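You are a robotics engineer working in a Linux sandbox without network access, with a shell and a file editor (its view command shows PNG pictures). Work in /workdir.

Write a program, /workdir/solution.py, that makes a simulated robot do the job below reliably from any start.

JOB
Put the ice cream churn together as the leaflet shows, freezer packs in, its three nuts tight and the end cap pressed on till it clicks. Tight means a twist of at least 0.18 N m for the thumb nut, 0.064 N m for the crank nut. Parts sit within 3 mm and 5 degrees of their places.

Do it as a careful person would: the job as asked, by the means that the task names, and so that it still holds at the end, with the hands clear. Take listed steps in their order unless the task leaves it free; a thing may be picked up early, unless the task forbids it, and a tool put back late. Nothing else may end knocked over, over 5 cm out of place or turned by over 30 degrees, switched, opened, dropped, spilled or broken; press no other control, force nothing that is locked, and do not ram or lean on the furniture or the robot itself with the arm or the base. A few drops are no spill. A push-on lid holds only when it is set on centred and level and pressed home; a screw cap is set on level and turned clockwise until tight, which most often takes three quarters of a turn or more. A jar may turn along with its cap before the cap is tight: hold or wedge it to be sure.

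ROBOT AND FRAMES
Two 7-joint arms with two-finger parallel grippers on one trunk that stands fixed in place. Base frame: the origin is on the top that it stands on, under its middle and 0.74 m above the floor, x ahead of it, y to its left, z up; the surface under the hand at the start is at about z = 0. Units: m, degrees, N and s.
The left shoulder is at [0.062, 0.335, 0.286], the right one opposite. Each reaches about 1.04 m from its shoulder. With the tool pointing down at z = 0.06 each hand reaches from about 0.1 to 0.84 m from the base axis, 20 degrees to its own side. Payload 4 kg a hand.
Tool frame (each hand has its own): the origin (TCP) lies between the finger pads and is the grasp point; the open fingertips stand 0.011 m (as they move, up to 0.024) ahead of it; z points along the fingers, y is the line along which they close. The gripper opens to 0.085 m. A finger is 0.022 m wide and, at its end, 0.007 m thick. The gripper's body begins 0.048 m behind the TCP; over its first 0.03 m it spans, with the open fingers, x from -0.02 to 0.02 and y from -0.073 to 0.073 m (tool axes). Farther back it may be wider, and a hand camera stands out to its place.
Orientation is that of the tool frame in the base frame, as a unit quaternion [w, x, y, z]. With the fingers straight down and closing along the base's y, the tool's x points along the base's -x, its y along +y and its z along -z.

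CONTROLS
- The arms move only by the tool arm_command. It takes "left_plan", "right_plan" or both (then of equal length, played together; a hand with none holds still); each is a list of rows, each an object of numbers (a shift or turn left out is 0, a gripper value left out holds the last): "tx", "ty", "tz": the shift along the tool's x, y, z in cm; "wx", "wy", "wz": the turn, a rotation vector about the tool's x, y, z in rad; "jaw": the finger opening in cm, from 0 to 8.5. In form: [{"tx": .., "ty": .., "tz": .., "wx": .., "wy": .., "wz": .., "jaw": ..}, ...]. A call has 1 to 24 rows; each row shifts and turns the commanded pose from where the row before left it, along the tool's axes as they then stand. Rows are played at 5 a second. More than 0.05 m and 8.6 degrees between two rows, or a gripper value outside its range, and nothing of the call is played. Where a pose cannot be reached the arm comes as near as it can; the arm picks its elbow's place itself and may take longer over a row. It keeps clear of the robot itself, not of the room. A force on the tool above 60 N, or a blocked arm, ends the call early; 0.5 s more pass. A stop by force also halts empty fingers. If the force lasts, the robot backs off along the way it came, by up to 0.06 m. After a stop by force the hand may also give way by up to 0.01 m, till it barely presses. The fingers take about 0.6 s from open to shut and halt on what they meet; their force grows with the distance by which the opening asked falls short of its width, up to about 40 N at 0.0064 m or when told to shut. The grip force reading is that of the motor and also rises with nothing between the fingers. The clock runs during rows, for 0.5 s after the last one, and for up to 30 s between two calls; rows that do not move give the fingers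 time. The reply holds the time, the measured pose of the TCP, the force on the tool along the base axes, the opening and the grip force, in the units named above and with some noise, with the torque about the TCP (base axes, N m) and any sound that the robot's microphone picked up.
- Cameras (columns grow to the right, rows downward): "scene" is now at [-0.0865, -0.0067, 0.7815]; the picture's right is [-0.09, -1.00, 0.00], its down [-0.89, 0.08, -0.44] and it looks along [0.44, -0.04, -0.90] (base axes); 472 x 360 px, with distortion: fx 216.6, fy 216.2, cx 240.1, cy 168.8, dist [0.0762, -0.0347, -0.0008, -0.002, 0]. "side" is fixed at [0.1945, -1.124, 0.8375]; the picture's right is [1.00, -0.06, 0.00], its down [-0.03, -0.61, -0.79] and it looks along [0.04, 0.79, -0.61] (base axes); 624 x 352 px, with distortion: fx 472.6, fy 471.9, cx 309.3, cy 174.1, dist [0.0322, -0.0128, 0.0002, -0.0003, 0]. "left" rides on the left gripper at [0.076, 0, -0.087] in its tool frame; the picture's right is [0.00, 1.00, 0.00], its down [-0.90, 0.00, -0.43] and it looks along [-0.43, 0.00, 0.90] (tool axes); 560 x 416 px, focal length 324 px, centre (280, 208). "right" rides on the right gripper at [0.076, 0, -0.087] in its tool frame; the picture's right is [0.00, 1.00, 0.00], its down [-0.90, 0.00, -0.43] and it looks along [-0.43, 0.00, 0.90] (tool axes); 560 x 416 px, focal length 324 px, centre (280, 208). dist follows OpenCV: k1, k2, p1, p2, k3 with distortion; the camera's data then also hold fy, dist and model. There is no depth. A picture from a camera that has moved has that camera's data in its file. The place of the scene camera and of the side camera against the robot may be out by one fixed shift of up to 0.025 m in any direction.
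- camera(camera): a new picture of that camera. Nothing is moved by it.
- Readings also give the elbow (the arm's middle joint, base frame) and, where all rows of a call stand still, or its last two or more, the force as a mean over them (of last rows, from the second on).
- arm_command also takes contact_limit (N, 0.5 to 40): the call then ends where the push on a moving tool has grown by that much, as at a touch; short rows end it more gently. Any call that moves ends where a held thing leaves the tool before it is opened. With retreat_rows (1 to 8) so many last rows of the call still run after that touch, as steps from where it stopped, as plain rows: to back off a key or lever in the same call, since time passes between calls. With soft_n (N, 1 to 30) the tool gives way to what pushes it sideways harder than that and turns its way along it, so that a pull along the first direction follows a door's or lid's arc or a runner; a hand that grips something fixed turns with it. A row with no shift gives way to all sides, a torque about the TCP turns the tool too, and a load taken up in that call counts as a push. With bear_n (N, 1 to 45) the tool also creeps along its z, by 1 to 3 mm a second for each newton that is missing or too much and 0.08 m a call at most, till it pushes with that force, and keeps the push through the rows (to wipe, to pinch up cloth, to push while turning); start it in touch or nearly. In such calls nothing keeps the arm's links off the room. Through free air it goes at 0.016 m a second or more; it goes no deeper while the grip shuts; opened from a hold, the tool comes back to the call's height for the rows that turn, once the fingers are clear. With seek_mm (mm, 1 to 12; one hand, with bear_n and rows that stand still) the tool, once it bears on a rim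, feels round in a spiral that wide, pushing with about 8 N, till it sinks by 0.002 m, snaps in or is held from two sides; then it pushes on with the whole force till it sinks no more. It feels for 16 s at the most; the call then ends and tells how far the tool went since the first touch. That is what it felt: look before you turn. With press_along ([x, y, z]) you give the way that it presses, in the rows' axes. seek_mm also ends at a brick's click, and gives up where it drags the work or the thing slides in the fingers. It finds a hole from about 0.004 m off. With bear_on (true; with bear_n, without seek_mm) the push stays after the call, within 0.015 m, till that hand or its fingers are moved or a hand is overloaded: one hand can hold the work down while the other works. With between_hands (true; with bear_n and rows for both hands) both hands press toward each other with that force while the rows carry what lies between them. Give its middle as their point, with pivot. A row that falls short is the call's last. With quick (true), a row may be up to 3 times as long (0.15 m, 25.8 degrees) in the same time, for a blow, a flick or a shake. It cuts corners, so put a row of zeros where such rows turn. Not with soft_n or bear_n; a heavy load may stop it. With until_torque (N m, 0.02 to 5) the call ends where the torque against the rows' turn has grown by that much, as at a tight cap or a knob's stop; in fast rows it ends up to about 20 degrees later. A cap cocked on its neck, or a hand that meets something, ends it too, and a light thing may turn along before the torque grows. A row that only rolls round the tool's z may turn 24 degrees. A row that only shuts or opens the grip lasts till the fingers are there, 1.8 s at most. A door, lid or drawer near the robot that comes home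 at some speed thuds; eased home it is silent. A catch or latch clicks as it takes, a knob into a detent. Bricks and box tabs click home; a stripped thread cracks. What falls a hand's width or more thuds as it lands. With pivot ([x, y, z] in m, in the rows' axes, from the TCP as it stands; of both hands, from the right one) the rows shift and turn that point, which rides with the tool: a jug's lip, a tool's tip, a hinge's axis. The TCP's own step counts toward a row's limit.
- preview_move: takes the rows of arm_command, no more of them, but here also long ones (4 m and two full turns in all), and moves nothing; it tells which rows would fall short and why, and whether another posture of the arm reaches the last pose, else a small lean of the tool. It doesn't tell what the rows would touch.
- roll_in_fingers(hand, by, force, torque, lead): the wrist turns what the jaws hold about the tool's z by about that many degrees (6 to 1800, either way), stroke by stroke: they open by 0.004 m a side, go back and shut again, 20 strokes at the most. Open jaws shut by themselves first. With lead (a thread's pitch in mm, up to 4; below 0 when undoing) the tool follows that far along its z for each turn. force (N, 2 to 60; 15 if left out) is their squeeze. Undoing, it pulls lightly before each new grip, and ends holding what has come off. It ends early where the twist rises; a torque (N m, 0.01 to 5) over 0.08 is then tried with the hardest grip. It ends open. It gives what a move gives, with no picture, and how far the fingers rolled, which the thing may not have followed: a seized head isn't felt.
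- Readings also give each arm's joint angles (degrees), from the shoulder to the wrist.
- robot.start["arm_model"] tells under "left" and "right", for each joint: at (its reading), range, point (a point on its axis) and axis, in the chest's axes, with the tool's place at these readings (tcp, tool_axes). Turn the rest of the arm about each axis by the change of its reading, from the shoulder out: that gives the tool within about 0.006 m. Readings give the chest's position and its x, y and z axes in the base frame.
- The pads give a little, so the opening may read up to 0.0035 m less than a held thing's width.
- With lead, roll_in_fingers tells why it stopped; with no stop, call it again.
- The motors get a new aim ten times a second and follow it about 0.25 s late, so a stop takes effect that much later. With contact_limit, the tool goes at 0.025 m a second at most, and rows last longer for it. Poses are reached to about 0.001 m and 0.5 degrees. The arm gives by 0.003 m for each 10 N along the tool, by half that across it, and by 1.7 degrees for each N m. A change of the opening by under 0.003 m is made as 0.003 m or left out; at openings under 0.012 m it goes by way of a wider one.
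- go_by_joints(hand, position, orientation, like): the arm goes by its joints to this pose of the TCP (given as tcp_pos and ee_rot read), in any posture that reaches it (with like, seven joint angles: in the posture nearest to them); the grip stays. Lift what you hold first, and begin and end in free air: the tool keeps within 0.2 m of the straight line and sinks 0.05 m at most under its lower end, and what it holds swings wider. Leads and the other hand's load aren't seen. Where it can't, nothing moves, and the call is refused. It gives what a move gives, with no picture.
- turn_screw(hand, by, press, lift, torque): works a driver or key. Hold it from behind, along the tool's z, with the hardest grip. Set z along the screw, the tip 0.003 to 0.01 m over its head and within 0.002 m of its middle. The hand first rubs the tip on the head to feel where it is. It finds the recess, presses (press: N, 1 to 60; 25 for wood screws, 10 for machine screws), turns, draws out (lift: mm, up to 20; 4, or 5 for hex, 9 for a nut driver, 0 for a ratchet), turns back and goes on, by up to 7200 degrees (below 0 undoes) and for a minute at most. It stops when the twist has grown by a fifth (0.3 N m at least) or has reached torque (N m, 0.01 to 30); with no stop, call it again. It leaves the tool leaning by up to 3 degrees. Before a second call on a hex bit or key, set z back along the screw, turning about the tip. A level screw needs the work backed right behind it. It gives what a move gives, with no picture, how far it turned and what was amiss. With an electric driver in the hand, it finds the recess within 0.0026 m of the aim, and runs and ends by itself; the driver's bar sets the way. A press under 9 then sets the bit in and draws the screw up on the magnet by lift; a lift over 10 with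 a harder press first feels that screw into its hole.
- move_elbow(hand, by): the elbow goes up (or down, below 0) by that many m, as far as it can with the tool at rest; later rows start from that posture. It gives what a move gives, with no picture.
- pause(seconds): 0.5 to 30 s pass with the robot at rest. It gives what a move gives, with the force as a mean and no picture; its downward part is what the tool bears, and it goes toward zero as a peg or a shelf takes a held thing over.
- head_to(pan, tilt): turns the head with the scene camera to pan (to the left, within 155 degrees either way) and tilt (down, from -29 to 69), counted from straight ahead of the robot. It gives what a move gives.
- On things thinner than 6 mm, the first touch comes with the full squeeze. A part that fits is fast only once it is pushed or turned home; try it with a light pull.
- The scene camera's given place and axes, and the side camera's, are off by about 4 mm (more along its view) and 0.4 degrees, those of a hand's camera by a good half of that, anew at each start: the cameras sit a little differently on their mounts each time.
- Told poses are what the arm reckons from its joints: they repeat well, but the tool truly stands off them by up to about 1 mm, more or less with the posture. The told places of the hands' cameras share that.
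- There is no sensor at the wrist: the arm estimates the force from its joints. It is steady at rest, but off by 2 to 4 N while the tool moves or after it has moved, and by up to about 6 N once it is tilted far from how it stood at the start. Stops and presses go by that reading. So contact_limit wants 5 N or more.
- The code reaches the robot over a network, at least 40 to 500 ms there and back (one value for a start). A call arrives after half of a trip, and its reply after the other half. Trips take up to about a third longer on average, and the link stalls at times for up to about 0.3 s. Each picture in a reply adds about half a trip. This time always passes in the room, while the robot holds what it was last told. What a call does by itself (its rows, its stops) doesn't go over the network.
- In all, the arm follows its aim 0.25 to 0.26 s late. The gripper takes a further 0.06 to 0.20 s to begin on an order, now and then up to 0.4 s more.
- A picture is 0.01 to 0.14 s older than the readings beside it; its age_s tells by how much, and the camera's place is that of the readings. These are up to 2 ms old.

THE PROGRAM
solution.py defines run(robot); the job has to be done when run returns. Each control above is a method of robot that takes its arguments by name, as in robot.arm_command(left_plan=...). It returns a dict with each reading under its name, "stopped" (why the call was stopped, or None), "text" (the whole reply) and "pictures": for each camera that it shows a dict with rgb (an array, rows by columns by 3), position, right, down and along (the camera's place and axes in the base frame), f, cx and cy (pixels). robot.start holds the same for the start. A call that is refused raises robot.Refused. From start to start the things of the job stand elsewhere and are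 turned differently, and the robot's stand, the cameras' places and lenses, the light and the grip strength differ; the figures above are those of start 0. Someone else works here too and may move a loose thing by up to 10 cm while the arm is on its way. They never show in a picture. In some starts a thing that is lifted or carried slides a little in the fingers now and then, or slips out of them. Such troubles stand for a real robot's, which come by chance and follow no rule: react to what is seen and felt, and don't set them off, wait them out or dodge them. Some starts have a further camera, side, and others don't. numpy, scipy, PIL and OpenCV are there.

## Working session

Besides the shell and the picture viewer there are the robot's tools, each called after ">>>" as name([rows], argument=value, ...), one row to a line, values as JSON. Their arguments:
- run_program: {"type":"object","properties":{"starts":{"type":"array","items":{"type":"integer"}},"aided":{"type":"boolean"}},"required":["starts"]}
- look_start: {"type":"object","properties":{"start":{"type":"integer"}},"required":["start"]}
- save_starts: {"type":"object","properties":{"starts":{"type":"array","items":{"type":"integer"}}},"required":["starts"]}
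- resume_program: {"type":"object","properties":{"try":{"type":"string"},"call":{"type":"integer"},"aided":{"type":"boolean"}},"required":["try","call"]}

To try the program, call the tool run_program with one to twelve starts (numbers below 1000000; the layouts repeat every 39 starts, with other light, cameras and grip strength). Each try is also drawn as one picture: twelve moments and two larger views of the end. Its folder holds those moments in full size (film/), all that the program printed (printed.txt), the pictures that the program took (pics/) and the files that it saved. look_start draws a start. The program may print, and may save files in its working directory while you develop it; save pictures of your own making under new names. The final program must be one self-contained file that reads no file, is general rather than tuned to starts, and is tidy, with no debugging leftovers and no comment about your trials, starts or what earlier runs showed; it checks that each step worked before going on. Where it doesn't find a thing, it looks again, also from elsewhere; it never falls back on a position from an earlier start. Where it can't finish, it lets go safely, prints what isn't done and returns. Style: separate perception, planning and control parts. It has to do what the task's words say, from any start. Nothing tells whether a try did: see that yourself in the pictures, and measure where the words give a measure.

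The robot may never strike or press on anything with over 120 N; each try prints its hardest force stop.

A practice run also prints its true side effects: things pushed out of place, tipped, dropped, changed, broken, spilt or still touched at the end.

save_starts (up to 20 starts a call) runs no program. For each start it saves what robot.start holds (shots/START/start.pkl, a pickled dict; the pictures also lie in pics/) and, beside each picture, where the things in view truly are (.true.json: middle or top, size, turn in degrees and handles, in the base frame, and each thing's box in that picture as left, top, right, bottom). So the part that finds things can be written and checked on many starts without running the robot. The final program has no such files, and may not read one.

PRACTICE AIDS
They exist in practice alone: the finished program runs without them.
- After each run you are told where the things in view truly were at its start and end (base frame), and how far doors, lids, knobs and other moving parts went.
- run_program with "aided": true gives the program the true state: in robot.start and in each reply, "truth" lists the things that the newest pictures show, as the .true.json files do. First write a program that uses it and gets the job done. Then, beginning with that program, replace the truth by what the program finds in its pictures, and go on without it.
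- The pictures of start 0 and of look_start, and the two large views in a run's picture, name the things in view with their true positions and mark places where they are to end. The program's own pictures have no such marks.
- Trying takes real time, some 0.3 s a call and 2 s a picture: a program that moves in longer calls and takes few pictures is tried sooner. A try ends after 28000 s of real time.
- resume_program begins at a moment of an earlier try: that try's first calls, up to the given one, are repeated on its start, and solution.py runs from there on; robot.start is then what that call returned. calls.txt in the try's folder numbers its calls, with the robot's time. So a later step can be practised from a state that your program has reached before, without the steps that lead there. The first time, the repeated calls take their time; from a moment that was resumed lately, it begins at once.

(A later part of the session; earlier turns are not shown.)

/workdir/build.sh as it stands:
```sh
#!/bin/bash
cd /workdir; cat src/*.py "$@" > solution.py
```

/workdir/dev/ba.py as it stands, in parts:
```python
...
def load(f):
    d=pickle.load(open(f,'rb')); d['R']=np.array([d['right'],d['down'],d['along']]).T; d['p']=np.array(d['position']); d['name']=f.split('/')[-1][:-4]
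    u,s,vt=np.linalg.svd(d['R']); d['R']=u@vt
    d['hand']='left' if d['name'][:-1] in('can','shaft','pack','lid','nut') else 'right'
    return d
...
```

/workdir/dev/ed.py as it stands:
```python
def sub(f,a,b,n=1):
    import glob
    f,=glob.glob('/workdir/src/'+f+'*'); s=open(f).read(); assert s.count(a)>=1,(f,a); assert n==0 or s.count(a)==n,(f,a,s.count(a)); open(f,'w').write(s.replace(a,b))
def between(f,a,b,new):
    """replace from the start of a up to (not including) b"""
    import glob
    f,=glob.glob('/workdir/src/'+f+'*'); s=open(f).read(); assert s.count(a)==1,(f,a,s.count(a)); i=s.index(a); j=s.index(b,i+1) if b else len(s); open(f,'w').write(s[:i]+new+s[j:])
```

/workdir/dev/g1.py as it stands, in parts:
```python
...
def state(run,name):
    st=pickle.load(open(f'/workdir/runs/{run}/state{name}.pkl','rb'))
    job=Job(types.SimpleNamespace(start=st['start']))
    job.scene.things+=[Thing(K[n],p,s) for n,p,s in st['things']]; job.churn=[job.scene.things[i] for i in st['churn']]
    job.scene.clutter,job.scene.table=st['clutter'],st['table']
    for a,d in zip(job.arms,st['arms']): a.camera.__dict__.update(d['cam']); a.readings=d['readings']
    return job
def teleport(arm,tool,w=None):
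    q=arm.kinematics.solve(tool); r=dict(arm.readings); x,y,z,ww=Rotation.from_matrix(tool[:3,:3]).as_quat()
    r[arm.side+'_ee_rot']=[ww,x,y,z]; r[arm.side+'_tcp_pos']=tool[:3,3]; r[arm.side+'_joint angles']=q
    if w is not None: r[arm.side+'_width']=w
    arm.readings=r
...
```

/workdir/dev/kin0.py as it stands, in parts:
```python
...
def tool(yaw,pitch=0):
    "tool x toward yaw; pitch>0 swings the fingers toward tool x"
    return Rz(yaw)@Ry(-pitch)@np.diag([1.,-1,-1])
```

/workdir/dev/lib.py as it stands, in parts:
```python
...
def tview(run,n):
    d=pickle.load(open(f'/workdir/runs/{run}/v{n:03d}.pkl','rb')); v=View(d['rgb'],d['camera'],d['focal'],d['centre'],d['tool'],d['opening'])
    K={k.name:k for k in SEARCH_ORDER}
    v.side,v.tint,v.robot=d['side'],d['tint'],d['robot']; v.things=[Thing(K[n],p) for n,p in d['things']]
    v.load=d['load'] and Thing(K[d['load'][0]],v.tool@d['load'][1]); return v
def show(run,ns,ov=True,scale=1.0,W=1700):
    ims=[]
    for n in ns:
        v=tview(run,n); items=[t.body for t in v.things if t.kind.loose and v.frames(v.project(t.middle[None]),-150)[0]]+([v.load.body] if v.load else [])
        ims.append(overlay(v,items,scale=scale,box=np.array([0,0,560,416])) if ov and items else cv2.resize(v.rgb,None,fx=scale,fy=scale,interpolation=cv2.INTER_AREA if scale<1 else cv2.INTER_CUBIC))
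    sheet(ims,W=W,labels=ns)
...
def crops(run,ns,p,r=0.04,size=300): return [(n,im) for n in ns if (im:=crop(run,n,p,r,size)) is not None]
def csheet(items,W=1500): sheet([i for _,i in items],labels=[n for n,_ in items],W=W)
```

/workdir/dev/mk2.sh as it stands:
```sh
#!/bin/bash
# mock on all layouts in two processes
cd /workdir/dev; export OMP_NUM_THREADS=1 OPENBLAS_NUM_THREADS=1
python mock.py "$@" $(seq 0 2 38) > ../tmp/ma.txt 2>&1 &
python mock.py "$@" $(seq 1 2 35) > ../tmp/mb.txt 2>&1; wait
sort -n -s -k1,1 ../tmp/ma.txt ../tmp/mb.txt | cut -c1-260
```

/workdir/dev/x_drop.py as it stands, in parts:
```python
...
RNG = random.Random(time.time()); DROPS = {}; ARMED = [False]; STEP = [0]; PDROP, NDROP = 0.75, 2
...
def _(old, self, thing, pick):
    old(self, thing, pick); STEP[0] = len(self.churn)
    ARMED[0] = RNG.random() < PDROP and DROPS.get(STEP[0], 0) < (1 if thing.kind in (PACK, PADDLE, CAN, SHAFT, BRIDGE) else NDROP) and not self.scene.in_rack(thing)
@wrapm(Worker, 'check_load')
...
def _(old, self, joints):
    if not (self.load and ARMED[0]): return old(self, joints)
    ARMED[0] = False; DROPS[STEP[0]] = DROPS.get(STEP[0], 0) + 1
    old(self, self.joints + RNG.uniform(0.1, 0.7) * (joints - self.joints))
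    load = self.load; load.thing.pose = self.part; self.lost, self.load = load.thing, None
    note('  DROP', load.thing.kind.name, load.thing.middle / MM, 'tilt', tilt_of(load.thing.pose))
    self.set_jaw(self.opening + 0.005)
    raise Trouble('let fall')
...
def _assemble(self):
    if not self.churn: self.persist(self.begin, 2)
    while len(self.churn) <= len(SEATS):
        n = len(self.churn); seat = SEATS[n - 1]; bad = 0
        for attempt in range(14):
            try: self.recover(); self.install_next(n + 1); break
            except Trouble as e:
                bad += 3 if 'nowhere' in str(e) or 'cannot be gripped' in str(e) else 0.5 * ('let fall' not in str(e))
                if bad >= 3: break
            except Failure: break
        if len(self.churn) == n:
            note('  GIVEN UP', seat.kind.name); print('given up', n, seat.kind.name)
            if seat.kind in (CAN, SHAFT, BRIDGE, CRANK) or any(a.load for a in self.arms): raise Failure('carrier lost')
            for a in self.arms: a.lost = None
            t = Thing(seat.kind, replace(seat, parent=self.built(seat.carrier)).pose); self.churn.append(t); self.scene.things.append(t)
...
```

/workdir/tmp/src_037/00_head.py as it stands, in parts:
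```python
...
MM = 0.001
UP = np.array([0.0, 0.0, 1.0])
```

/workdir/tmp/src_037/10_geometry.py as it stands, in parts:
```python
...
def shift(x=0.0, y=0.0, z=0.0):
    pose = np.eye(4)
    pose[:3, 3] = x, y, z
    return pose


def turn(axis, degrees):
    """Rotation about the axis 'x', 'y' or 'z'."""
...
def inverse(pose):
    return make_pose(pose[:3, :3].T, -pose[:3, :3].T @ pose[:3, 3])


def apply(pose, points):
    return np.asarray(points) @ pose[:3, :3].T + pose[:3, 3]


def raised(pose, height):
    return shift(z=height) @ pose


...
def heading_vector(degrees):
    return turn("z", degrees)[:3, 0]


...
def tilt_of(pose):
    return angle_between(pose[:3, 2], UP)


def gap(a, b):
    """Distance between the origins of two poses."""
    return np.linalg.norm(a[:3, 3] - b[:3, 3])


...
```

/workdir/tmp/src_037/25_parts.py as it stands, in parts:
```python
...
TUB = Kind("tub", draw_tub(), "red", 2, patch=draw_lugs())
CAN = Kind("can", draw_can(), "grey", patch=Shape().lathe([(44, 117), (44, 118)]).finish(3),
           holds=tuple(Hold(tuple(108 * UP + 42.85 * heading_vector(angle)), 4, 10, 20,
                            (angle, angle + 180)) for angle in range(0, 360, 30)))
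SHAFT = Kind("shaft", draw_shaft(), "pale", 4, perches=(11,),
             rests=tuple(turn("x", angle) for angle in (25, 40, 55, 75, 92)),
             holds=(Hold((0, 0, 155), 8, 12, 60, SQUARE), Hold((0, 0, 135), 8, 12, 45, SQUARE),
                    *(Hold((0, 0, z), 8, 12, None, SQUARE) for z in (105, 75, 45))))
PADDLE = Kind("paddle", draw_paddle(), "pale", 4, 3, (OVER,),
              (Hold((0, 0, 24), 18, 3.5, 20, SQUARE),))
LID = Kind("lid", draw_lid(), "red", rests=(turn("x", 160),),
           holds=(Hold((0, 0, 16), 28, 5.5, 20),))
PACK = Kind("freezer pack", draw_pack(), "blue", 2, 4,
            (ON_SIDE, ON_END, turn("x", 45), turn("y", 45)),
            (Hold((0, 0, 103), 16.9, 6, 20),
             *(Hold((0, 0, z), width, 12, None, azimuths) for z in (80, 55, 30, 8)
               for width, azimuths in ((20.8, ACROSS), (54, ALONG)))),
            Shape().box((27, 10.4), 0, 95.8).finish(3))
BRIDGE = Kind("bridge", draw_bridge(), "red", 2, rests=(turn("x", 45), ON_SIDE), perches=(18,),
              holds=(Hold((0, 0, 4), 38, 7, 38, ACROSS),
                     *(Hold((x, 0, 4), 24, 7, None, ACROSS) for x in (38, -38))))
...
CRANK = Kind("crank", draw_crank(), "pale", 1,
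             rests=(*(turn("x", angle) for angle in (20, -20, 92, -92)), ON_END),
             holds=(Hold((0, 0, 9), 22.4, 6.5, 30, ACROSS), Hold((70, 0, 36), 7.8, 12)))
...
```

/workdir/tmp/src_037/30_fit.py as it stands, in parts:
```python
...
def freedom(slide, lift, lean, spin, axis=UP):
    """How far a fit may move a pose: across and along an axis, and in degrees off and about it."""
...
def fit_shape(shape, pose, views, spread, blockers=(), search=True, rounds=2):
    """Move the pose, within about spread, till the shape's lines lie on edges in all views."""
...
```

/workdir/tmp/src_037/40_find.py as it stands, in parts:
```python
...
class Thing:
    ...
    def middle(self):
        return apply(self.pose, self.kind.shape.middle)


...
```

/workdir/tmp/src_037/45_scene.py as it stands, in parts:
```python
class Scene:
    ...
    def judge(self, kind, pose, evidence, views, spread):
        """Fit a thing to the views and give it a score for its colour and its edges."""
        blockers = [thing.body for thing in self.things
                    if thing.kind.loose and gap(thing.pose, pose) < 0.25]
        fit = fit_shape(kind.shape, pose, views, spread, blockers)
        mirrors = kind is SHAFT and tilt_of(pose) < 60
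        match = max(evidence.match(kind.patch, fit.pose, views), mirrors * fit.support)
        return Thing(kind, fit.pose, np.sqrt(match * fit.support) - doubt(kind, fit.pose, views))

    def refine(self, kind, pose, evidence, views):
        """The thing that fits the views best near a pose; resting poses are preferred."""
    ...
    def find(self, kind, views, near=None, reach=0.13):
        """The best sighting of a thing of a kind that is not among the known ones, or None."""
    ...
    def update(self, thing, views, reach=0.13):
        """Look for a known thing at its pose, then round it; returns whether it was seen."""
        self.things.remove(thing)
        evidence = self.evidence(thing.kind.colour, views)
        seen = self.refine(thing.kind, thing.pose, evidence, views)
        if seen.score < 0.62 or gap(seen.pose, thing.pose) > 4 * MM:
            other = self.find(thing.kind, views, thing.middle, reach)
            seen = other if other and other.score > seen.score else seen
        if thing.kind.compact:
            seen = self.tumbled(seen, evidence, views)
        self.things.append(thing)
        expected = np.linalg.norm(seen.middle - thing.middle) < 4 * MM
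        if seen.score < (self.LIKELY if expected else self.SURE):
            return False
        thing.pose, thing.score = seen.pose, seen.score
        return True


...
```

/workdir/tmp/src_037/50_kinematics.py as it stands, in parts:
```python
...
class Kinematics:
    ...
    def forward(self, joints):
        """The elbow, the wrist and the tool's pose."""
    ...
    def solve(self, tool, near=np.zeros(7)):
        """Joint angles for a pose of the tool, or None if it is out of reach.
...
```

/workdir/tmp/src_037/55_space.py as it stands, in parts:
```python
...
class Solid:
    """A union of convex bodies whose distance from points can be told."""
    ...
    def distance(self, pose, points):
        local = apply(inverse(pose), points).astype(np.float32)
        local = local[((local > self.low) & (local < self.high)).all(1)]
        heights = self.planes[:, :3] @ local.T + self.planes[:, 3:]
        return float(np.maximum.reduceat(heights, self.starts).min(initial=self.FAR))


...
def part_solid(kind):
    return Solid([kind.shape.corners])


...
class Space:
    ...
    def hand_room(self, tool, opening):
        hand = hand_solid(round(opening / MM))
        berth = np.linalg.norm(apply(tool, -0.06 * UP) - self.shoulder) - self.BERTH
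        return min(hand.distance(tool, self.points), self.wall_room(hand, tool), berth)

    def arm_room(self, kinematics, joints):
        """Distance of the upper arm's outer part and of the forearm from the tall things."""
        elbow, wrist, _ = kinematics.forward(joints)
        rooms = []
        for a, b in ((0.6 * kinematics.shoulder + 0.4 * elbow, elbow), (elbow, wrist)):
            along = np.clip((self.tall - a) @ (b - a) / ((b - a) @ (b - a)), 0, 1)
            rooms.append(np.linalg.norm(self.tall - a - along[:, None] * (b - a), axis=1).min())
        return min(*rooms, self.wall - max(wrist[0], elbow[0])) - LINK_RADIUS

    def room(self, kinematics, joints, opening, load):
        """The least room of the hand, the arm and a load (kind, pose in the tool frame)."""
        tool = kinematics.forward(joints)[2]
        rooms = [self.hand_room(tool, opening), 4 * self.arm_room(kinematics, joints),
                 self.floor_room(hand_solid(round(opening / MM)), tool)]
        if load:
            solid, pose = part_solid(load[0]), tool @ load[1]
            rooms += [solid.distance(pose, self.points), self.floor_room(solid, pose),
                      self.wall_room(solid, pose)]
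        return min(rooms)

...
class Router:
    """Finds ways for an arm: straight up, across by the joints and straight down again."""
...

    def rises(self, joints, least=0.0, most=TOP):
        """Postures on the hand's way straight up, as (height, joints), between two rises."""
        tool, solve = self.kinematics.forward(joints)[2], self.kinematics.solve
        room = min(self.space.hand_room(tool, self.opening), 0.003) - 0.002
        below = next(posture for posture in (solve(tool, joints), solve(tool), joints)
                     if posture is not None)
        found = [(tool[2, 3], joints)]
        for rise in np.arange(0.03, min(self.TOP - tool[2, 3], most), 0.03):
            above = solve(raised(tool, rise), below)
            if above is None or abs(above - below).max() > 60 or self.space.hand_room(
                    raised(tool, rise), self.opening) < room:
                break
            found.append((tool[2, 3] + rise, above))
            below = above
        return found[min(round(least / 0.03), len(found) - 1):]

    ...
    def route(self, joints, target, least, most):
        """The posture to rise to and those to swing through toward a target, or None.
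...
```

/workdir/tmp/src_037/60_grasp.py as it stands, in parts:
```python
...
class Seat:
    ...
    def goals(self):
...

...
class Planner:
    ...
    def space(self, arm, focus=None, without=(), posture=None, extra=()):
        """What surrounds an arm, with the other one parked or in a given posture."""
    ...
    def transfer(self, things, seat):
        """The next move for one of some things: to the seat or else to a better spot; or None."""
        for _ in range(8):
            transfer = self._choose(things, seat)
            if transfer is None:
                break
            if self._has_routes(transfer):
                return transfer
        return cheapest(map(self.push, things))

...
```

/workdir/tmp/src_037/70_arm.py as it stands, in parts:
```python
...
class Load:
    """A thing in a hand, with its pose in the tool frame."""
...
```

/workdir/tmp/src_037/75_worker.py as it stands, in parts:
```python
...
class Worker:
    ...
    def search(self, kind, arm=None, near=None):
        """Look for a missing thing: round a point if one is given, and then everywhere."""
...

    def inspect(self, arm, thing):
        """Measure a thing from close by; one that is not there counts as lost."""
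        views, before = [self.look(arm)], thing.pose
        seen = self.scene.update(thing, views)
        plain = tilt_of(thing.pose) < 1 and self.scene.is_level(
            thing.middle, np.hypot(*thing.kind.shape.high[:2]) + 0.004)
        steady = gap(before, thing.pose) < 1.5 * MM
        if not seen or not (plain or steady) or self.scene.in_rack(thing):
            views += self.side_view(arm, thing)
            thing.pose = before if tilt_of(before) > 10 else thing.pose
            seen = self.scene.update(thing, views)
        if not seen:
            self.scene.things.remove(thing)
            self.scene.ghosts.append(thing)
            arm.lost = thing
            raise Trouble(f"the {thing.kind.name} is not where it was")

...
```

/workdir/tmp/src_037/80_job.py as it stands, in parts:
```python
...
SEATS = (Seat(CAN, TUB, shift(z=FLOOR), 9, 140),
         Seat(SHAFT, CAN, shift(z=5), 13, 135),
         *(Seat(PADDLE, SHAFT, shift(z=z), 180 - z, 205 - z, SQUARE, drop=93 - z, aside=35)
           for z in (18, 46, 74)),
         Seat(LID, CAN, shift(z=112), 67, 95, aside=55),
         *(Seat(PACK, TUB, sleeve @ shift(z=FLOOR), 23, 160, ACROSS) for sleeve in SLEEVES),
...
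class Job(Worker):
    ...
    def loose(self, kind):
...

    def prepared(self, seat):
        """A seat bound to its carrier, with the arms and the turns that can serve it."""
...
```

```bash
cd /workdir; for r in runs/037_*; do echo "-- $r"; awk '/^== step/{st=$3" "$4} /TROUBLE/{print st": "substr($0,1,140)}' $r/log.txt | uniq -f3; done; grep -A40 "== step 15" runs/037_start277/log.txt | head -40 | cut -c1-200
```

```text
-- runs/037_start273
13 thumb:   TROUBLE 337 v60 the thumb nut does not take hold
-- runs/037_start277
10 freezer:   TROUBLE 241 v43 the freezer pack slipped out of the fingers
13 thumb:   TROUBLE 358 v65 the thumb nut slipped out of the fingers
15 crank:   TROUBLE 449 v82 the crank slipped out of the fingers
15 crank:   TROUBLE 471 v88 the crank slipped out of the fingers
15 crank:   TROUBLE 484 v93 the crank cannot be gripped where it lies
-- runs/037_start280
6 lid:   TROUBLE 156 v32 the lid slipped out of the fingers
9 freezer:   TROUBLE 237 v46 the freezer pack slipped out of the fingers
9 freezer:   TROUBLE 255 v51 the freezer pack slipped out of the fingers
10 freezer:   TROUBLE 294 v59 the freezer pack slipped out of the fingers
15 crank:   TROUBLE 458 v91 the crank slipped out of the fingers
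-- runs/037_start282
10 freezer:   TROUBLE 216 v40 the right arm refused a move: it found no way there; nothing moved
14 bushing:   TROUBLE 375 v67 the right arm refused a move: it found no way there; nothing moved
-- runs/037_start288
18 end:   TROUBLE 506 v94 the left arm refused a move: it found no way there; nothing moved
18 end:   TROUBLE 537 v98 the left arm refused a move: it found no way there; nothing moved
18 end:   TROUBLE 550 v99 the left arm finds no way
-- runs/037_start290
2 shaft:   TROUBLE 60 v17 the shaft slipped out of the fingers
6 lid:   TROUBLE 165 v36 the right hand missed its grip
10 freezer:   TROUBLE 269 v52 the right arm refused a move: it found no way there; nothing moved
16 crank:   TROUBLE 488 v90 the crank grip slipped out of the fingers
16 crank:   TROUBLE 512 v96 the right arm refused a move: it found no way there; nothing moved
-- runs/037_start291
-- runs/037_start297
14 bushing:   TROUBLE 331 v64 the left arm refused a move: it found no way there; nothing moved
-- runs/037_start301
14 bushing:   TROUBLE 412 v72 the bushing slipped out of the fingers
-- runs/037_start303
16 crank:   TROUBLE 464 v80 the right arm refused a move: it found no way there; nothing moved
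-- runs/037_start306
-- runs/037_start311
10 freezer:   TROUBLE 225 v43 the right arm refused a move: it found no way there; nothing moved
10 freezer:   TROUBLE 248 v45 the freezer pack slipped out of the fingers
10 freezer:   TROUBLE 285 v53 the freezer pack slipped out of the fingers
12 thumb:   TROUBLE 397 v72 the thumb nut does not take hold
16 crank:   TROUBLE 548 v101 the right arm refused a move: it found no way there; nothing moved
== step 15 crank call 436 t 1277 real 2175 rss 255
  plan right [379.2 -440.3 40.0] pitch 0 hold 0 cost 1.2 final 0.2s
  update v81 crank True [-0.5 2.8 0.0][-0.0 0.0 -0.0] tilt 0.00029 score 0.77
  update v82 crank True [-0.0 -0.1 -0.0][-0.0 0.0 0.0] tilt 0.000385 score 0.784
  plan right [378.6 -437.6 40.0] pitch 0 hold 0 cost 0.647 final 0.2s
  close right w 22
  grip 448 w 22 [0.0 -0.6 0.3][0.2 -0.2 -0.0]
  # 449 arm_ r {} F [-0.2 0.5 -2.2]  stopped in row 5 (right hand): the held thing left the tool; the commanded pose is now the measured one
  TROUBLE 449 v82 the crank slipped out of the fingers
  found v86 crank [377.5 -450.8 40.0] tilt 4.25e-05 0.842
== step 15 crank call 459 t 1324 real 2224 rss 255
  plan right [377.5 -450.8 40.0] pitch 0 hold 0 cost 0.783 final 0.2s
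  update v87 crank True [-0.2 2.1 -0.0][-0.0 0.0 -0.1] tilt 0.000443 score 0.767
  update v88 crank True [-0.2 -0.9 0.0][0.0 -0.0 -0.0] tilt 0.000337 score 0.759
  plan right [377.2 -449.7 40.0] pitch 0 hold 0 cost 0.652 final 0.2s
  close right w 22
  grip 469 w 22 [-0.0 0.0 -0.3][0.1 -0.1 0.1]
  # 471 go_b r {} F [-0.6 0.8 -1.0]  heard: thud|stopped (right hand): the held thing left the tool; the commanded pose is now the measured one
  TROUBLE 471 v88 the crank slipped out of the fingers
  swing right [26.1 14.8 2.4 111.0 -1.1 54.2 27.3] [48.2 11.0 -0.0 104.7 0.1 64.4 71.3]
  found v92 crank [283.0 -155.7 32.0] tilt 0.000145 0.811
== step 15 crank call 481 t 1369 real 2273 rss 255
  plan right [283.0 -155.7 32.0] pitch -52 hold 1 cost 15 to [324.2 -547.0 0.0] tilt 0 8.4s
  update v93 crank True [-97.0 82.2 -0.0][-0.0 0.0 107.6] tilt 0.000178 score 0.537
  plan NONE 153.2s
  TROUBLE 484 v93 the crank cannot be gripped where it lies
== step 15 crank call 484 t 1386 real 2450 rss 255
  plan NONE 157.7s
  TROUBLE 484 v93 the crank cannot be gripped where it lies
== step 15 crank call 484 t 1386 real 2608 rss 255
  plan NONE 140.2s
  TROUBLE 484 v93 the crank cannot be gripped where it lies
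== step 15 crank call 484 t 1386 real 2749 rss 255
  plan NONE 145.6s
  TROUBLE 484 v93 the crank cannot be gripped where it lies
== step 15 crank call 484 t 1386 real 2895 rss 255
  plan NONE 143.0s
  TROUBLE 484 v93 the crank cannot be gripped where it lies
== step 15 crank call 484 t 1386 real 3040 rss 255
  plan NONE 153.6s
```

```bash
cd /workdir/dev; export OMP_NUM_THREADS=1 OPENBLAS_NUM_THREADS=1; python -c "
from lib import *
show('037_start277',[89,90,91,92,93])"
```

```text
(no output)
```

View /workdir/tmp/m.png

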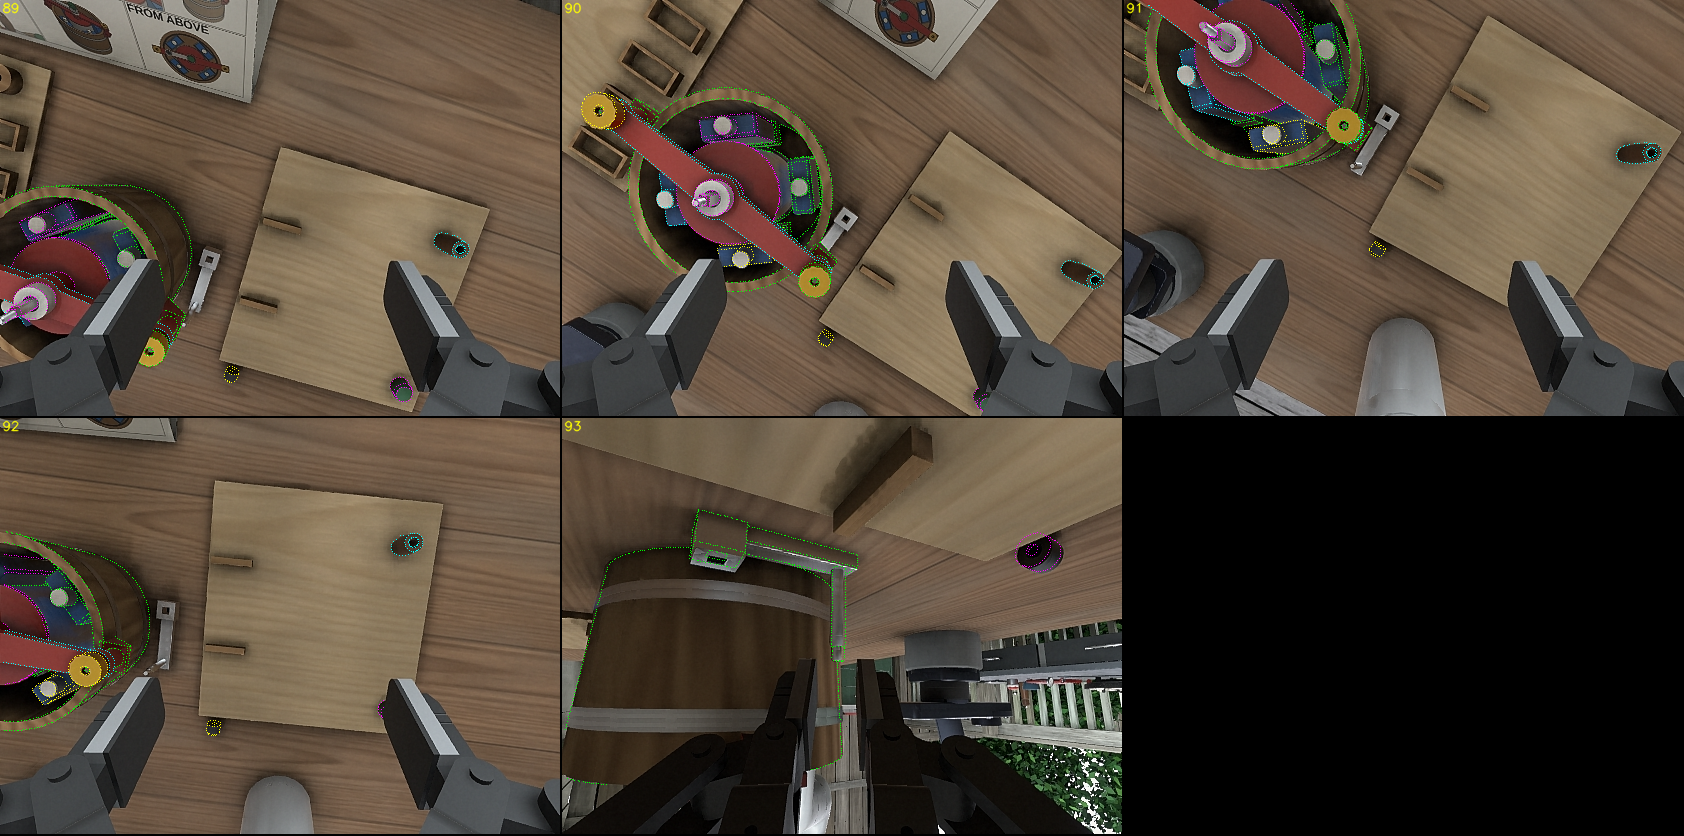

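```bash
cd /workdir/dev; export OMP_NUM_THREADS=1 OPENBLAS_NUM_THREADS=1; cat ../src/30_fit.py | sed -n '/^def freedom/,$p'; cat > tedge.py <<'E'
from g1 import *
import re,collections
rng=np.random.default_rng(0); P=collections.defaultdict(list); A=collections.defaultdict(list)
for run in sys.argv[1:]:
    for m in re.finditer(r'update v(\d+) ([a-z ]+) (True|False) \[([^\]]*)\]',open(f'/workdir/runs/{run}/log.txt').read()):
        n,name=int(m[1]),m[2]; v=tview(run,n); t=min((t for t in v.things if t.kind.name==name),key=lambda t:np.linalg.norm(t.middle-apply(v.tool,0.07*UP)))
        bl=[o.body for o in v.things if o is not t and o.kind.loose and gap(o.pose,t.pose)<.25]; sp=freedom(3*MM,1*MM,2,3 if t.kind.turns or tilt_of(t.pose)>10 else .01)
        f=fit_shape(t.kind.shape,t.pose,[v],sp,bl); d=np.linalg.norm(np.array(m[4].split(),float))
        if m[3]=='True' and d<5: P[name].append(f.support)
        else: print(run,n,name,m[3],round(d),'support',round(f.support,2),f.count,round(np.linalg.norm(apply(f.pose,t.kind.shape.middle)-t.middle)/MM,1))
        for k in range(3):
            p=shift(*(t.kind.shape.radius*1.0+rng.uniform(0.01,0.04))*heading_vector(rng.uniform(0,360)))@t.pose
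            f=fit_shape(t.kind.shape,p,[v],sp,bl)
            if f.count>60: A[name].append(f.support)
for k in P: print(k,len(P[k]),np.percentile(P[k],[0,10,50]).round(2),len(A[k]),np.percentile(A[k],[50,90,99,100]).round(2))
E
python tedge.py $(ls ../runs | grep "^03[47]_")
```

```text
def freedom(slide, lift, lean, spin, axis=UP):
    """How far a fit may move a pose: across and along an axis, and in degrees off and about it."""
    basis = swing(UP, axis)[:3, :3]
    spread = np.zeros((6, 6))
    spread[:3, :3] = basis * [slide, slide, lift]
    spread[3:, 3:] = basis * np.radians([lean, lean, spin])
    return spread


@dataclass
class Fit:
    pose: np.ndarray
    support: float
    count: int


def clearest(fits):
    """The best supported of some fits, leaving out those that show too little of their shape."""
    return max(fits, key=lambda fit: fit.support * (fit.count > 50))


def fit_shape(shape, pose, views, spread, blockers=(), search=True, rounds=2):
    """Move the pose, within about spread, till the shape's lines lie on edges in all views."""
    random = np.random.default_rng(1)
    start, total = pose, np.zeros(6)
    pivot = shift(*apply(pose, shape.middle))
    support, count = 0.0, 0
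    for stage in range(-search, rounds):
        nearest = max(min(np.linalg.norm(pivot[:3, 3] - view.eye) for view in views), 0.05)
        travel = np.abs(spread[:3]).max() + 0.6 * np.abs(spread[3:]).max() * shape.radius
        wide = int(np.clip(2.5 * travel * views[0].focal / nearest, 4, 24))
        lines = [Contours(shape, pose, view, [*blockers, *gripper_bodies(view)],
                          wide if stage < 0 else 4, 250 if stage < 0 else 500) for view in views]
        strength = np.concatenate([line.strength for line in lines])
        jacobian = np.concatenate([line.jacobian for line in lines])
        count = len(strength)
        if count < 12:
            return Fit(start, 0.0, count)
        if stage < 0:
            total = search_step(strength, jacobian, spread, random)
        else:
            scaled, step = jacobian @ spread, np.zeros(6)
            for tolerance in (1.3, 1.0, 0.7, 0.7):
                offsets, weights = nearest_edges(strength, scaled @ step, tolerance)
                weighted = scaled.T * weights * min(1, 60 / count)
                step = np.linalg.solve(weighted @ scaled + np.eye(6), weighted @ offsets - total)
            total = total + step
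            support = float(np.sqrt(weights).mean())
        pose = pivot @ nudge(spread @ total) @ inverse(pivot) @ start
    return Fit(pose, support, count)
034_start240 105 thumb nut True 14 support 0.73 92 3.5
034_start240 117 thumb nut True 5 support 0.56 101 0.6
034_start240 157 crank False 0 support 0.41 423 3.7
034_start240 158 crank True 12 support 0.43 402 2.3
034_start240 159 crank True 10 support 0.69 322 1.4
034_start240 161 crank True 47 support 0.58 369 3.3
034_start240 163 crank False 0 support 0.64 328 1.0
034_start240 165 crank True 9 support 0.5 277 1.6
034_start240 169 crank True 35 support 0.74 323 1.2
034_start240 175 crank False 0 support 0.71 384 1.5
034_start240 176 crank False 0 support 0.7 363 0.7
034_start240 180 crank False 0 support 0.71 388 1.8
034_start240 181 crank False 0 support 0.71 362 1.5
034_start240 185 crank False 0 support 0.72 382 1.7
034_start240 186 crank False 0 support 0.7 364 1.5
034_start240 190 crank False 0 support 0.51 359 2.0
034_start240 191 crank False 0 support 0.46 348 2.3
034_start240 195 crank False 0 support 0.69 387 1.6
034_start240 196 crank False 0 support 0.69 365 1.7
034_start242 18 can False 0 support 0.73 488 0.5
034_start242 27 shaft True 178 support 0.41 305 1.1
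034_start242 29 shaft True 186 support 0.46 142 1.8
034_start242 30 shaft True 184 support 0.35 31 6.3
034_start242 31 shaft False 0 support 0.0 0 0.0
034_start242 32 shaft False 0 support 0.0 0 0.0
034_start242 65 shaft False 0 support 0.44 264 4.8
034_start242 66 shaft True 150 support 0.4 251 4.0
034_start242 67 shaft True 19 support 0.0 0 0.0
034_start242 68 shaft True 19 support 0.0 0 0.0
034_start242 69 shaft True 21 support 0.37 101 4.6
034_start242 70 shaft True 63 support 0.27 59 1.9
034_start242 71 shaft False 0 support 0.3 150 6.7
034_start242 72 shaft False 0 support 0.2 151 0.8
034_start242 105 shaft False 0 support 0.4 152 0.2
034_start242 106 shaft True 155 support 0.32 188 5.8
034_start242 107 shaft True 162 support 0.3 131 0.6
034_start242 108 shaft False 0 support 0.36 79 3.9
034_start242 141 shaft False 0 support 0.52 265 5.0
034_start242 142 shaft True 187 support 0.38 345 9.2
034_start242 143 shaft True 54 support 0.33 120 5.3
034_start242 144 shaft True 101 support 0.39 82 6.3
034_start242 145 shaft True 81 support 0.32 178 2.2
034_start242 146 shaft False 0 support 0.32 108 6.6
034_start242 179 shaft True 153 support 0.55 212 3.1
034_start242 180 shaft False 0 support 0.47 14 2.7
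034_start242 185 shaft True 69 support 0.78 315 1.3
034_start242 201 paddle True 97 support 0.11 309 1.0
034_start242 225 freezer pack False 0 support 0.59 218 3.2
034_start242 234 freezer pack False 0 support 0.45 229 2.5
034_start242 235 freezer pack False 0 support 0.28 255 6.5
034_start242 245 freezer pack False 0 support 0.75 222 1.0
037_start273 77 crank grip True 52 support 0.19 131 2.2
037_start273 79 crank grip True 49 support 0.73 106 5.5
037_start273 80 crank grip True 6 support 0.84 122 1.2
037_start277 93 crank True 127 support 0.7 365 4.1
037_start288 78 crank grip True 56 support 0.16 132 2.3
037_start288 79 crank grip True 13 support 0.24 130 6.3
037_start288 92 end cap True 11 support 0.56 85 0.7
037_start288 93 end cap True 11 support 0.75 66 0.3
037_start288 96 end cap True 45 support 0.26 84 4.2
037_start288 97 end cap True 45 support 0.83 81 0.3
037_start290 37 lid True 70 support 0.14 258 2.2
037_start290 110 end cap True 14 support 0.62 83 1.1
037_start290 112 end cap False 0 support 0.78 78 0.7
037_start290 115 end cap True 45 support 0.22 85 6.5
037_start290 116 end cap True 44 support 0.74 85 1.5
can 21 [0.71 0.74 0.85] 66 [0.26 0.34 0.39 0.39]
shaft 26 [0.   0.67 0.76] 107 [0.27 0.4  0.5  0.54]
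paddle 58 [0.63 0.68 0.75] 175 [0.21 0.28 0.37 0.51]
lid 23 [0.63 0.73 0.81] 72 [0.2  0.27 0.31 0.31]
freezer pack 123 [0.33 0.63 0.72] 378 [0.26 0.38 0.47 0.52]
bridge 17 [0.78 0.8  0.83] 48 [0.18 0.43 0.51 0.53]
thumb nut 52 [0.71 0.76 0.81] 151 [0.22 0.31 0.39 0.47]
bushing 27 [0.69 0.73 0.83] 79 [0.24 0.3  0.42 0.43]
crank 28 [0.36 0.48 0.74] 125 [0.25 0.35 0.39 0.42]
crank grip 20 [0.56 0.67 0.77] 61 [0.25 0.31 0.35 0.36]
crank nut 17 [0.69 0.72 0.79] 50 [0.23 0.27 0.35 0.4 ]
end cap 21 [0.71 0.74 0.8 ] 79 [0.21 0.27 0.32 0.33]
```

```bash
cd /workdir/dev; export OMP_NUM_THREADS=1 OPENBLAS_NUM_THREADS=1; python - <<'E'
from ed import *
between('45','        """Fit a thing to the views and give it a score','        return Thing(kind, fit.pose, np.sqrt','''        """Fit a thing to the views and score it for its edges and, given evidence, its colour."""
        blockers = [thing.body for thing in self.things
                    if thing.kind.loose and gap(thing.pose, pose) < 0.25]
        fit = fit_shape(kind.shape, pose, views, spread, blockers)
        mirrors = kind is SHAFT and tilt_of(pose) < 60
        match = fit.support * (fit.count > 60) if evidence is None else max(
            evidence.match(kind.patch, fit.pose, views), mirrors * fit.support)
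''')
sub('45','''        """Look for a known thing at its pose, then round it; returns whether it was seen."""
''','''        """Look for a known thing at its pose, then round it; returns whether it was seen.

        Where it mirrors others or stands in front of them, clear edges at its pose will do.
        """
''')
sub('45','''        if seen.score < 0.62 or gap(seen.pose, thing.pose) > 4 * MM:
''','''        if seen.score < 0.55:
            outline = self.refine(thing.kind, thing.pose, None, views)
            if outline.score > max(seen.score + 0.15, 0.64):
                seen, evidence = outline, None
        if seen.score < 0.62 or gap(seen.pose, thing.pose) > 4 * MM:
''')
sub('75','''        if not seen:
            self.scene.things.remove(thing)
            self.scene.ghosts.append(thing)
            arm.lost = thing
            raise''','''        if not seen:
            self.give_up_for_lost(arm, thing)
            raise''')
sub('75','''    def inspect(self, arm, thing):''','''    def give_up_for_lost(self, arm, thing):
        """Forget where a thing was seen, so that an arm looks for it afresh."""
        self.scene.things.remove(thing)
        self.scene.ghosts.append(thing)
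        arm.lost = thing

    def inspect(self, arm, thing):''')
sub('75','''            if transfer is None:
                raise Trouble''','''            if transfer is None:
                doubtful = min(things, key=lambda thing: thing.score)
                self.give_up_for_lost(self.arms[int(doubtful.middle[1] < 0)], doubtful)
                raise Trouble''')
between('55','        tool, solve = self.kinematics.forward(joints)[2]','        return found[min(round','''        tool, solve = self.kinematics.forward(joints)[2], self.kinematics.solve
        rooms = np.minimum(self.rooms(tool), [0.003, 0]) - [0.002, 0.003]
        below = next(posture for posture in (solve(tool, joints), solve(tool), joints)
                     if posture is not None)
        found = [(tool[2, 3], joints)]
        for rise in np.arange(0.03, min(self.TOP - tool[2, 3], most), 0.03):
            above = solve(raised(tool, rise), below)
            if above is None or abs(above - below).max() > 60 or (
                    self.rooms(raised(tool, rise)) < rooms).any():
                break
            found.append((tool[2, 3] + rise, above))
            below = above
''')
sub('55','''    def rises(self, joints''','''    def rooms(self, tool):
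        """The room of the hand and that of its load."""
        return np.array([self.space.hand_room(tool, self.opening),
                         self.space.load_room(tool, self.load) if self.load else Solid.FAR])

    def rises(self, joints''')
sub('55','''    def arm_room(self''','''    def load_room(self, tool, load):
        """Distance from all things of a load, which is given as (kind, pose in the tool frame)."""
        return part_solid(load[0]).distance(tool @ load[1], self.points)

    def arm_room(self''')
sub('55','''"""The least room of the hand, the arm and a load (kind, pose in the tool frame)."""''','''"""The least room of the hand, the arm and a load."""''')
sub('55','''rooms += [solid.distance(pose, self.points), self.floor_room''','''rooms += [self.load_room(tool, load), self.floor_room''')
E
cat > t277.py <<'E'
from g1 import *
run='037_start277'
job=state(run,'15rr'); L,R=job.arms
seat=job.prepared(SEATS[len(job.churn)-1])
th=job.loose(CRANK)[0]; print(th.middle)
v=tview(run,93); teleport(R,v.tool,v.opening)
print(job.scene.update(th,[v]),th.middle,th.score)
t0=time.time(); tr=job.planner.transfer([th],seat); p=tr.pick
print(p.arm.side,p.pitch,p.hold,tr.cost,tr.goal[:3,3],len(job.planner.failures),time.time()-t0)
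if p.hold:
    job.scene.things.remove(th); A=p.arm; teleport(A,p.tool,p.hold.width*MM); A.load=Load(th,p.hold,p.in_hand)
    ro=Router(job.planner.space(A),A.kinematics,A.opening,A.burden)
    print([ro.rooms(raised(p.tool,z)) for z in np.arange(0,.2,.03)])
    r=job.planner.route(A,raised(tr.goal,.04)@inverse(p.in_hand)); print([A.kinematics.forward(q)[2][:3,3] for q in [r[0],*r[1]]])
E
python t277.py
```

```text
[ 0.283  -0.1557  0.032 ]
True [ 0.2827 -0.1515  0.032 ] 0.6933875618618645
right -52 Hold(point=(70, 0, 36), width=7.8, depth=12, slant=None, azimuths=(0, 15, 30, 45, 60, 75, 90, 105, 120, 135, 150, 165, 180, 195, 210, 225, 240, 255, 270, 285, 300, 315, 330, 345)) 13.6934665892794 [ 0.3132 -0.551   0.    ] 0 8.89717721939087
[array([0.0069, 0.0081]), array([0.0073, 0.0062]), array([0.0004, 0.0002]), array([ 0.0013, -0.0075]), array([ 0.0037, -0.0103]), array([ 0.0089, -0.0096]), array([0.0251, 0.0087])]
[array([ 0.2501, -0.1651,  0.0776]), array([ 0.357 , -0.6028,  0.1176])]
```

```bash
cd /workdir; grep -A70 "== step 18" runs/037_start288/log.txt | grep -v refit | cut -c1-150 | sed -n 20,62p; grep -B9 -A3 "does not take hold" runs/037_start273/log.txt runs/037_start311/log.txt -h | grep -v refit | cut -c1-170
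```

```text
  plan left [388.6 -325.6 8.6] pitch -30 hold 1 cost 13 to [390.0 -320.0 3.4] tilt 0 1.2s
  close left w 17.7
  grip 534 w 17.7 [0.9 -0.0 1.0][-0.1 0.4 0.0]
  REFUSED go_by_joints it found no way there; nothing moved
  TROUBLE 537 v98 the left arm refused a move: it found no way there; nothing moved
  preview every row is in reach
  preview every row is in reach
  inhand v99 [-1.7 -0.1 1.3][-0.1 -3.5 -0.0] sup 0.776 90
  plan right [390.0 -320.0 7.1] pitch 0 hold 0 cost 1.49 final 0.2s
  TROUBLE 550 v99 the left arm finds no way
== step 18 end cap call 550 t 1610 real 3533 rss 275
  plan right [390.0 -320.0 7.1] pitch 0 hold 0 cost 1.49 final 0.2s
  update v100 end cap True [0.8 3.4 0.0][-0.0 0.0 -0.0] tilt 5.01e-05 score 0.787
  plan right [390.8 -316.6 7.1] pitch 0 hold 0 cost 0.926 final 0.2s
  close right w 17.7
  grip 560 w 17.7 [0.9 -0.4 0.2][0.3 -0.1 -0.1]
  inhand v101 [0.6 0.0 -0.5][0.1 -0.8 0.0] sup 0.753 125
  # 568 arm_ r {'contact_limit': 7} F [0.2 0.5 4.7]  stopped in row 8 (right hand): the force on the tool changed by as much as was asked; the command
  lower True short -0.159 [0.9 1.1 -0.2][0.8 -0.4 0.0]
  # 569 arm_ r {'bear_n': 20} F [3.7 3.7 19.1]  heard: snap
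  press 20 True [2.3 1.4 -4.9][0.6 -0.3 -0.3] [3.2 3.0 13.5]
  measure v102 end cap [0.2 -0.1 1.8][-0.0 0.8 -0.0] sup 0.704 102
== end 575 t 1662 real 3621 rss 275
  inhand v59 [-1.1 -0.1 0.9][-0.0 0.1 -0.0] sup 0.761 133
  # 332 arm_ r {'contact_limit': 7} F [-1.2 2.4 3.2]  stopped in row 2 (right hand): the force on the tool changed by as much as was asked; the commanded pose now lies on
  lower True short 9.84 [0.1 -0.5 9.8][0.0 0.1 0.0]
  inhand v60 [0.2 0.0 -0.3][0.0 -0.5 0.0] sup 0.772 130
  press 5 False [-1.0 0.3 -1.5][-1.0 0.3 -88.4] [-1.0 5.3 2.7]
  TROUBLE 337 v60 the thumb nut does not take hold
  inhand v61 [-0.3 -0.0 0.3][0.0 -0.5 -0.0] sup 0.812 134
== step 13 thumb nut call 344 t 816 real 1422 rss 247
  plan right [550.0 -360.0 7.0] pitch 0 hold 0 cost 0.353 final 0.2s
--
  inhand v71 [-0.9 -0.0 0.4][-0.0 -0.4 0.0] sup 0.783 144
  # 392 arm_ r {'contact_limit': 7} F [-1.7 0.0 2.9]  stopped in row 3 (right hand): the force on the tool changed by as much as was asked; the commanded pose now lies on
  lower True short 9.09 [-0.2 0.1 9.1][0.0 0.2 0.0]
  inhand v72 [0.3 -0.0 -0.4][-0.0 0.0 0.0] sup 0.755 144
  press 5 False [0.1 0.1 -1.4][-0.2 0.1 -88.0] [-1.7 -1.1 2.7]
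  TROUBLE 397 v72 the thumb nut does not take hold
  inhand v73 [-0.6 -0.0 1.0][-0.0 0.0 0.0] sup 0.707 143
== step 12 thumb nut call 404 t 840 real 1198 rss 222
  plan right [450.0 -340.0 15.0] pitch 0 hold 0 cost 0.439 final 0.2s
```

```bash
cd /workdir/dev; ./mk2.sh -n -s3
```

```text
Still running in the background as job /tmp/bash_jobs.1000/771056dae210 (pid 15221).
```

```bash
cat /tmp/bash_jobs.1000/771056dae210/stdout
```

```text
fails 0 of 20 runs; cpu [40, 39, 56, 39, 42, 46, 34, 43, 41, 48, 41, 51, 29, 46, 52, 49, 59, 45, 54, 36]
fails 0 of 18 runs; cpu [40, 33, 43, 34, 45, 63, 45, 56, 47, 36, 41, 39, 44, 35, 47, 52, 36, 36]
```

```bash
cd /workdir/dev; export OMP_NUM_THREADS=1 OPENBLAS_NUM_THREADS=1; grep -A16 "== step 6" ../runs/034_start240/log.txt | head -24 | cut -c1-150; grep -h "DROP lid\|found.* lid" ../runs/03*/log.txt ../runs/02*/log.txt; python -c "
from lib import *
v=tview('034_start240',70); t=[t for t in v.things if t.kind is TUB][0]
import re
m=re.search(r'found v70 lid \[([^\]]*)\]',open('../runs/034_start240/log.txt').read()); p=np.array(m[1].split(),float)/1000
csheet(crops('034_start240',range(67,71),p,0.09,330))"
```

```text
== step 6 lid call 168 t 321 real 437 rss 214
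  plan right [211.7 153.4 19.0] pitch 0 hold 0 cost 1.3 final 0.7s
  update v38 lid True [-0.3 -1.4 0.0][-0.0 0.0 -0.0] tilt 0.000537 score 0.919
  plan right [211.3 151.9 19.0] pitch 0 hold 0 cost 0.316 final 0.8s
  close right w 28.1
  grip 180 w 28.1 [1.0 0.7 0.1][-0.0 -0.2 0.0]
  DROP lid [282.0 -57.2 224.3] tilt 0.137
  TROUBLE 183 v38 let fall
  # 184 arm_ r {'contact_limit': 7} F [1.2 0.9 -0.6]  heard: thud
  found v70 lid [336.8 -38.1 12.0] tilt 3.21e-05 0.517
== step 6 lid call 257 t 459 real 557 rss 271
  plan NONE 161.3s
  TROUBLE 257 v70 the lid cannot be gripped where it lies
  GIVEN UP lid
== step 7 freezer pack call 257 t 459 real 721 rss 271
  plan right [219.4 50.5 62.8] pitch 0 hold 0 cost 1.78 final 7.0s
  update v71 freezer pack True [-0.0 0.2 0.0][0.0 0.0 0.4] tilt 0.000679 score 0.723
  plan right [219.3 50.7 62.8] pitch 0 hold 0 cost 1.41 final 1.3s
  close right w 16.7
  grip 264 w 16.7 [0.3 0.0 -0.2][0.3 -0.3 0.1]
  inhand v72 [-0.1 0.0 -0.3][-0.3 0.1 -0.2] sup 0.722 261
    refit v72 tub [0.2 -0.6 -0.0][0.0 0.0 -0.1] sup 0.763 400
    refit v72 can [0.0 0.0 0.0][0.0 0.0 0.0] sup 0 2
    refit v72 shaft [0.0 0.0 0.0][0.0 0.0 0.0] sup 0 0
  found v33 lid [265.8 165.1 19.0] tilt 3.41e-05 0.891
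  found v34 lid [210.6 152.5 19.0] tilt 5.2e-05 0.946
  found v39 lid [210.3 153.4 19.0] tilt 3.85e-05 0.949
  DROP lid [282.0 -57.2 224.3] tilt 0.137
  found v70 lid [336.8 -38.1 12.0] tilt 3.21e-05 0.517
  DROP lid [223.8 56.8 243.0] tilt 0.256
  found v214 lid [222.7 59.5 11.0] tilt 1.51e-05 0.936
  DROP lid [237.5 33.4 183.4] tilt 0.14
  found v219 lid [100.7 153.1 11.0] tilt 8.59e-05 0.928
  DROP lid [315.2 323.7 198.0] tilt 0.284
  found v80 lid [461.9 304.1 20.1] tilt 16.3 0.852
  DROP lid [342.0 172.2 235.3] tilt 6.64
  found v36 lid [522.8 562.2 11.0] tilt 0.000118 0.931
  found v32 lid [244.8 261.6 19.0] tilt 4.98e-06 0.904
```

View /workdir/tmp/m.png

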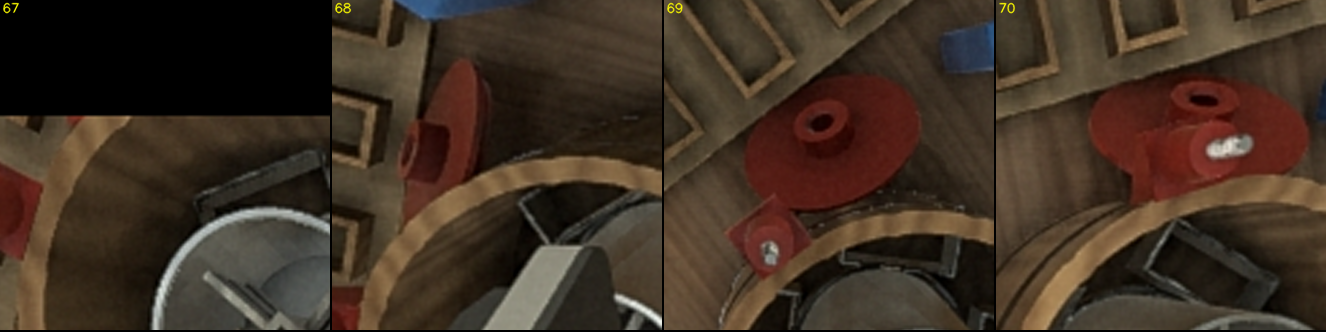

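```bash
cd /workdir/dev; export OMP_NUM_THREADS=1 OPENBLAS_NUM_THREADS=1; python - <<'E'
from ed import *
sub('25','''"red", rests=(turn("x", 160),),''','''"red", rests=tuple(turn("x", angle) for angle in (30, 52, 75, 160)),''')
E
cat > t240.py <<'E'
from g1 import *
run='034_start240'
job=state(run,'06r'); L,R=job.arms
seat=job.prepared(SEATS[len(job.churn)-1])
th=job.loose(LID)[0]; job.scene.things.remove(th)
for ns,near in ((range(39,43),np.array([.282,-.057,0])),(range(43,55),None)):
    t0=time.time(); th=job.scene.find(LID,[tview(run,n) for n in ns],near,0.25); print(th.middle,tilt_of(th.pose),th.score,time.time()-t0)
job.scene.things.append(th)
t0=time.time(); tr=job.planner.transfer([th],seat); print(time.time()-t0); p=tr.pick
print(p.arm.side,p.pitch,p.hold and p.hold.point,tr.cost,tr.goal[:3,3],tr.goals.final,len(job.planner.failures))
E
python t240.py
```

```text
[ 0.3443 -0.0215  0.0388] 52.74328984005871 0.8371314391147404 1.4416790008544922
[ 0.3456 -0.0206  0.0392] 52.51855985437405 0.8540268403081467 1.9350528717041016
8.958327293395996
left -40 None 3.635209075757982 [ 0.3827 -0.0396  0.0325] False 8
```

```bash
cd /workdir; python - <<'E'
s=open('dev/x_drop.py').read()
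s=s.replace("ARMED[0] = RNG.random() < PDROP and","ARMED[0] = RNG.random() < {CAN: 0, SHAFT: 0, PADDLE: 0.2, BRIDGE: 0.3, PACK: 0.45}.get(thing.kind, 0.7) and")
s=s.replace("RNG.uniform(0.1, 0.7)","RNG.uniform(0.05, 0.6)")
s=s.replace("bad += 3 if 'nowhere' in str(e) or 'cannot be gripped' in str(e) else","bad += 3 if 'nowhere' in str(e) else 1.5 if 'cannot be gripped' in str(e) else")
open('dev/x_drop.py','w').write(s)
E
./build.sh dev/trace.py dev/x_drop.py; awk 'length>100' src/*.py
```

```text
(no output)
```

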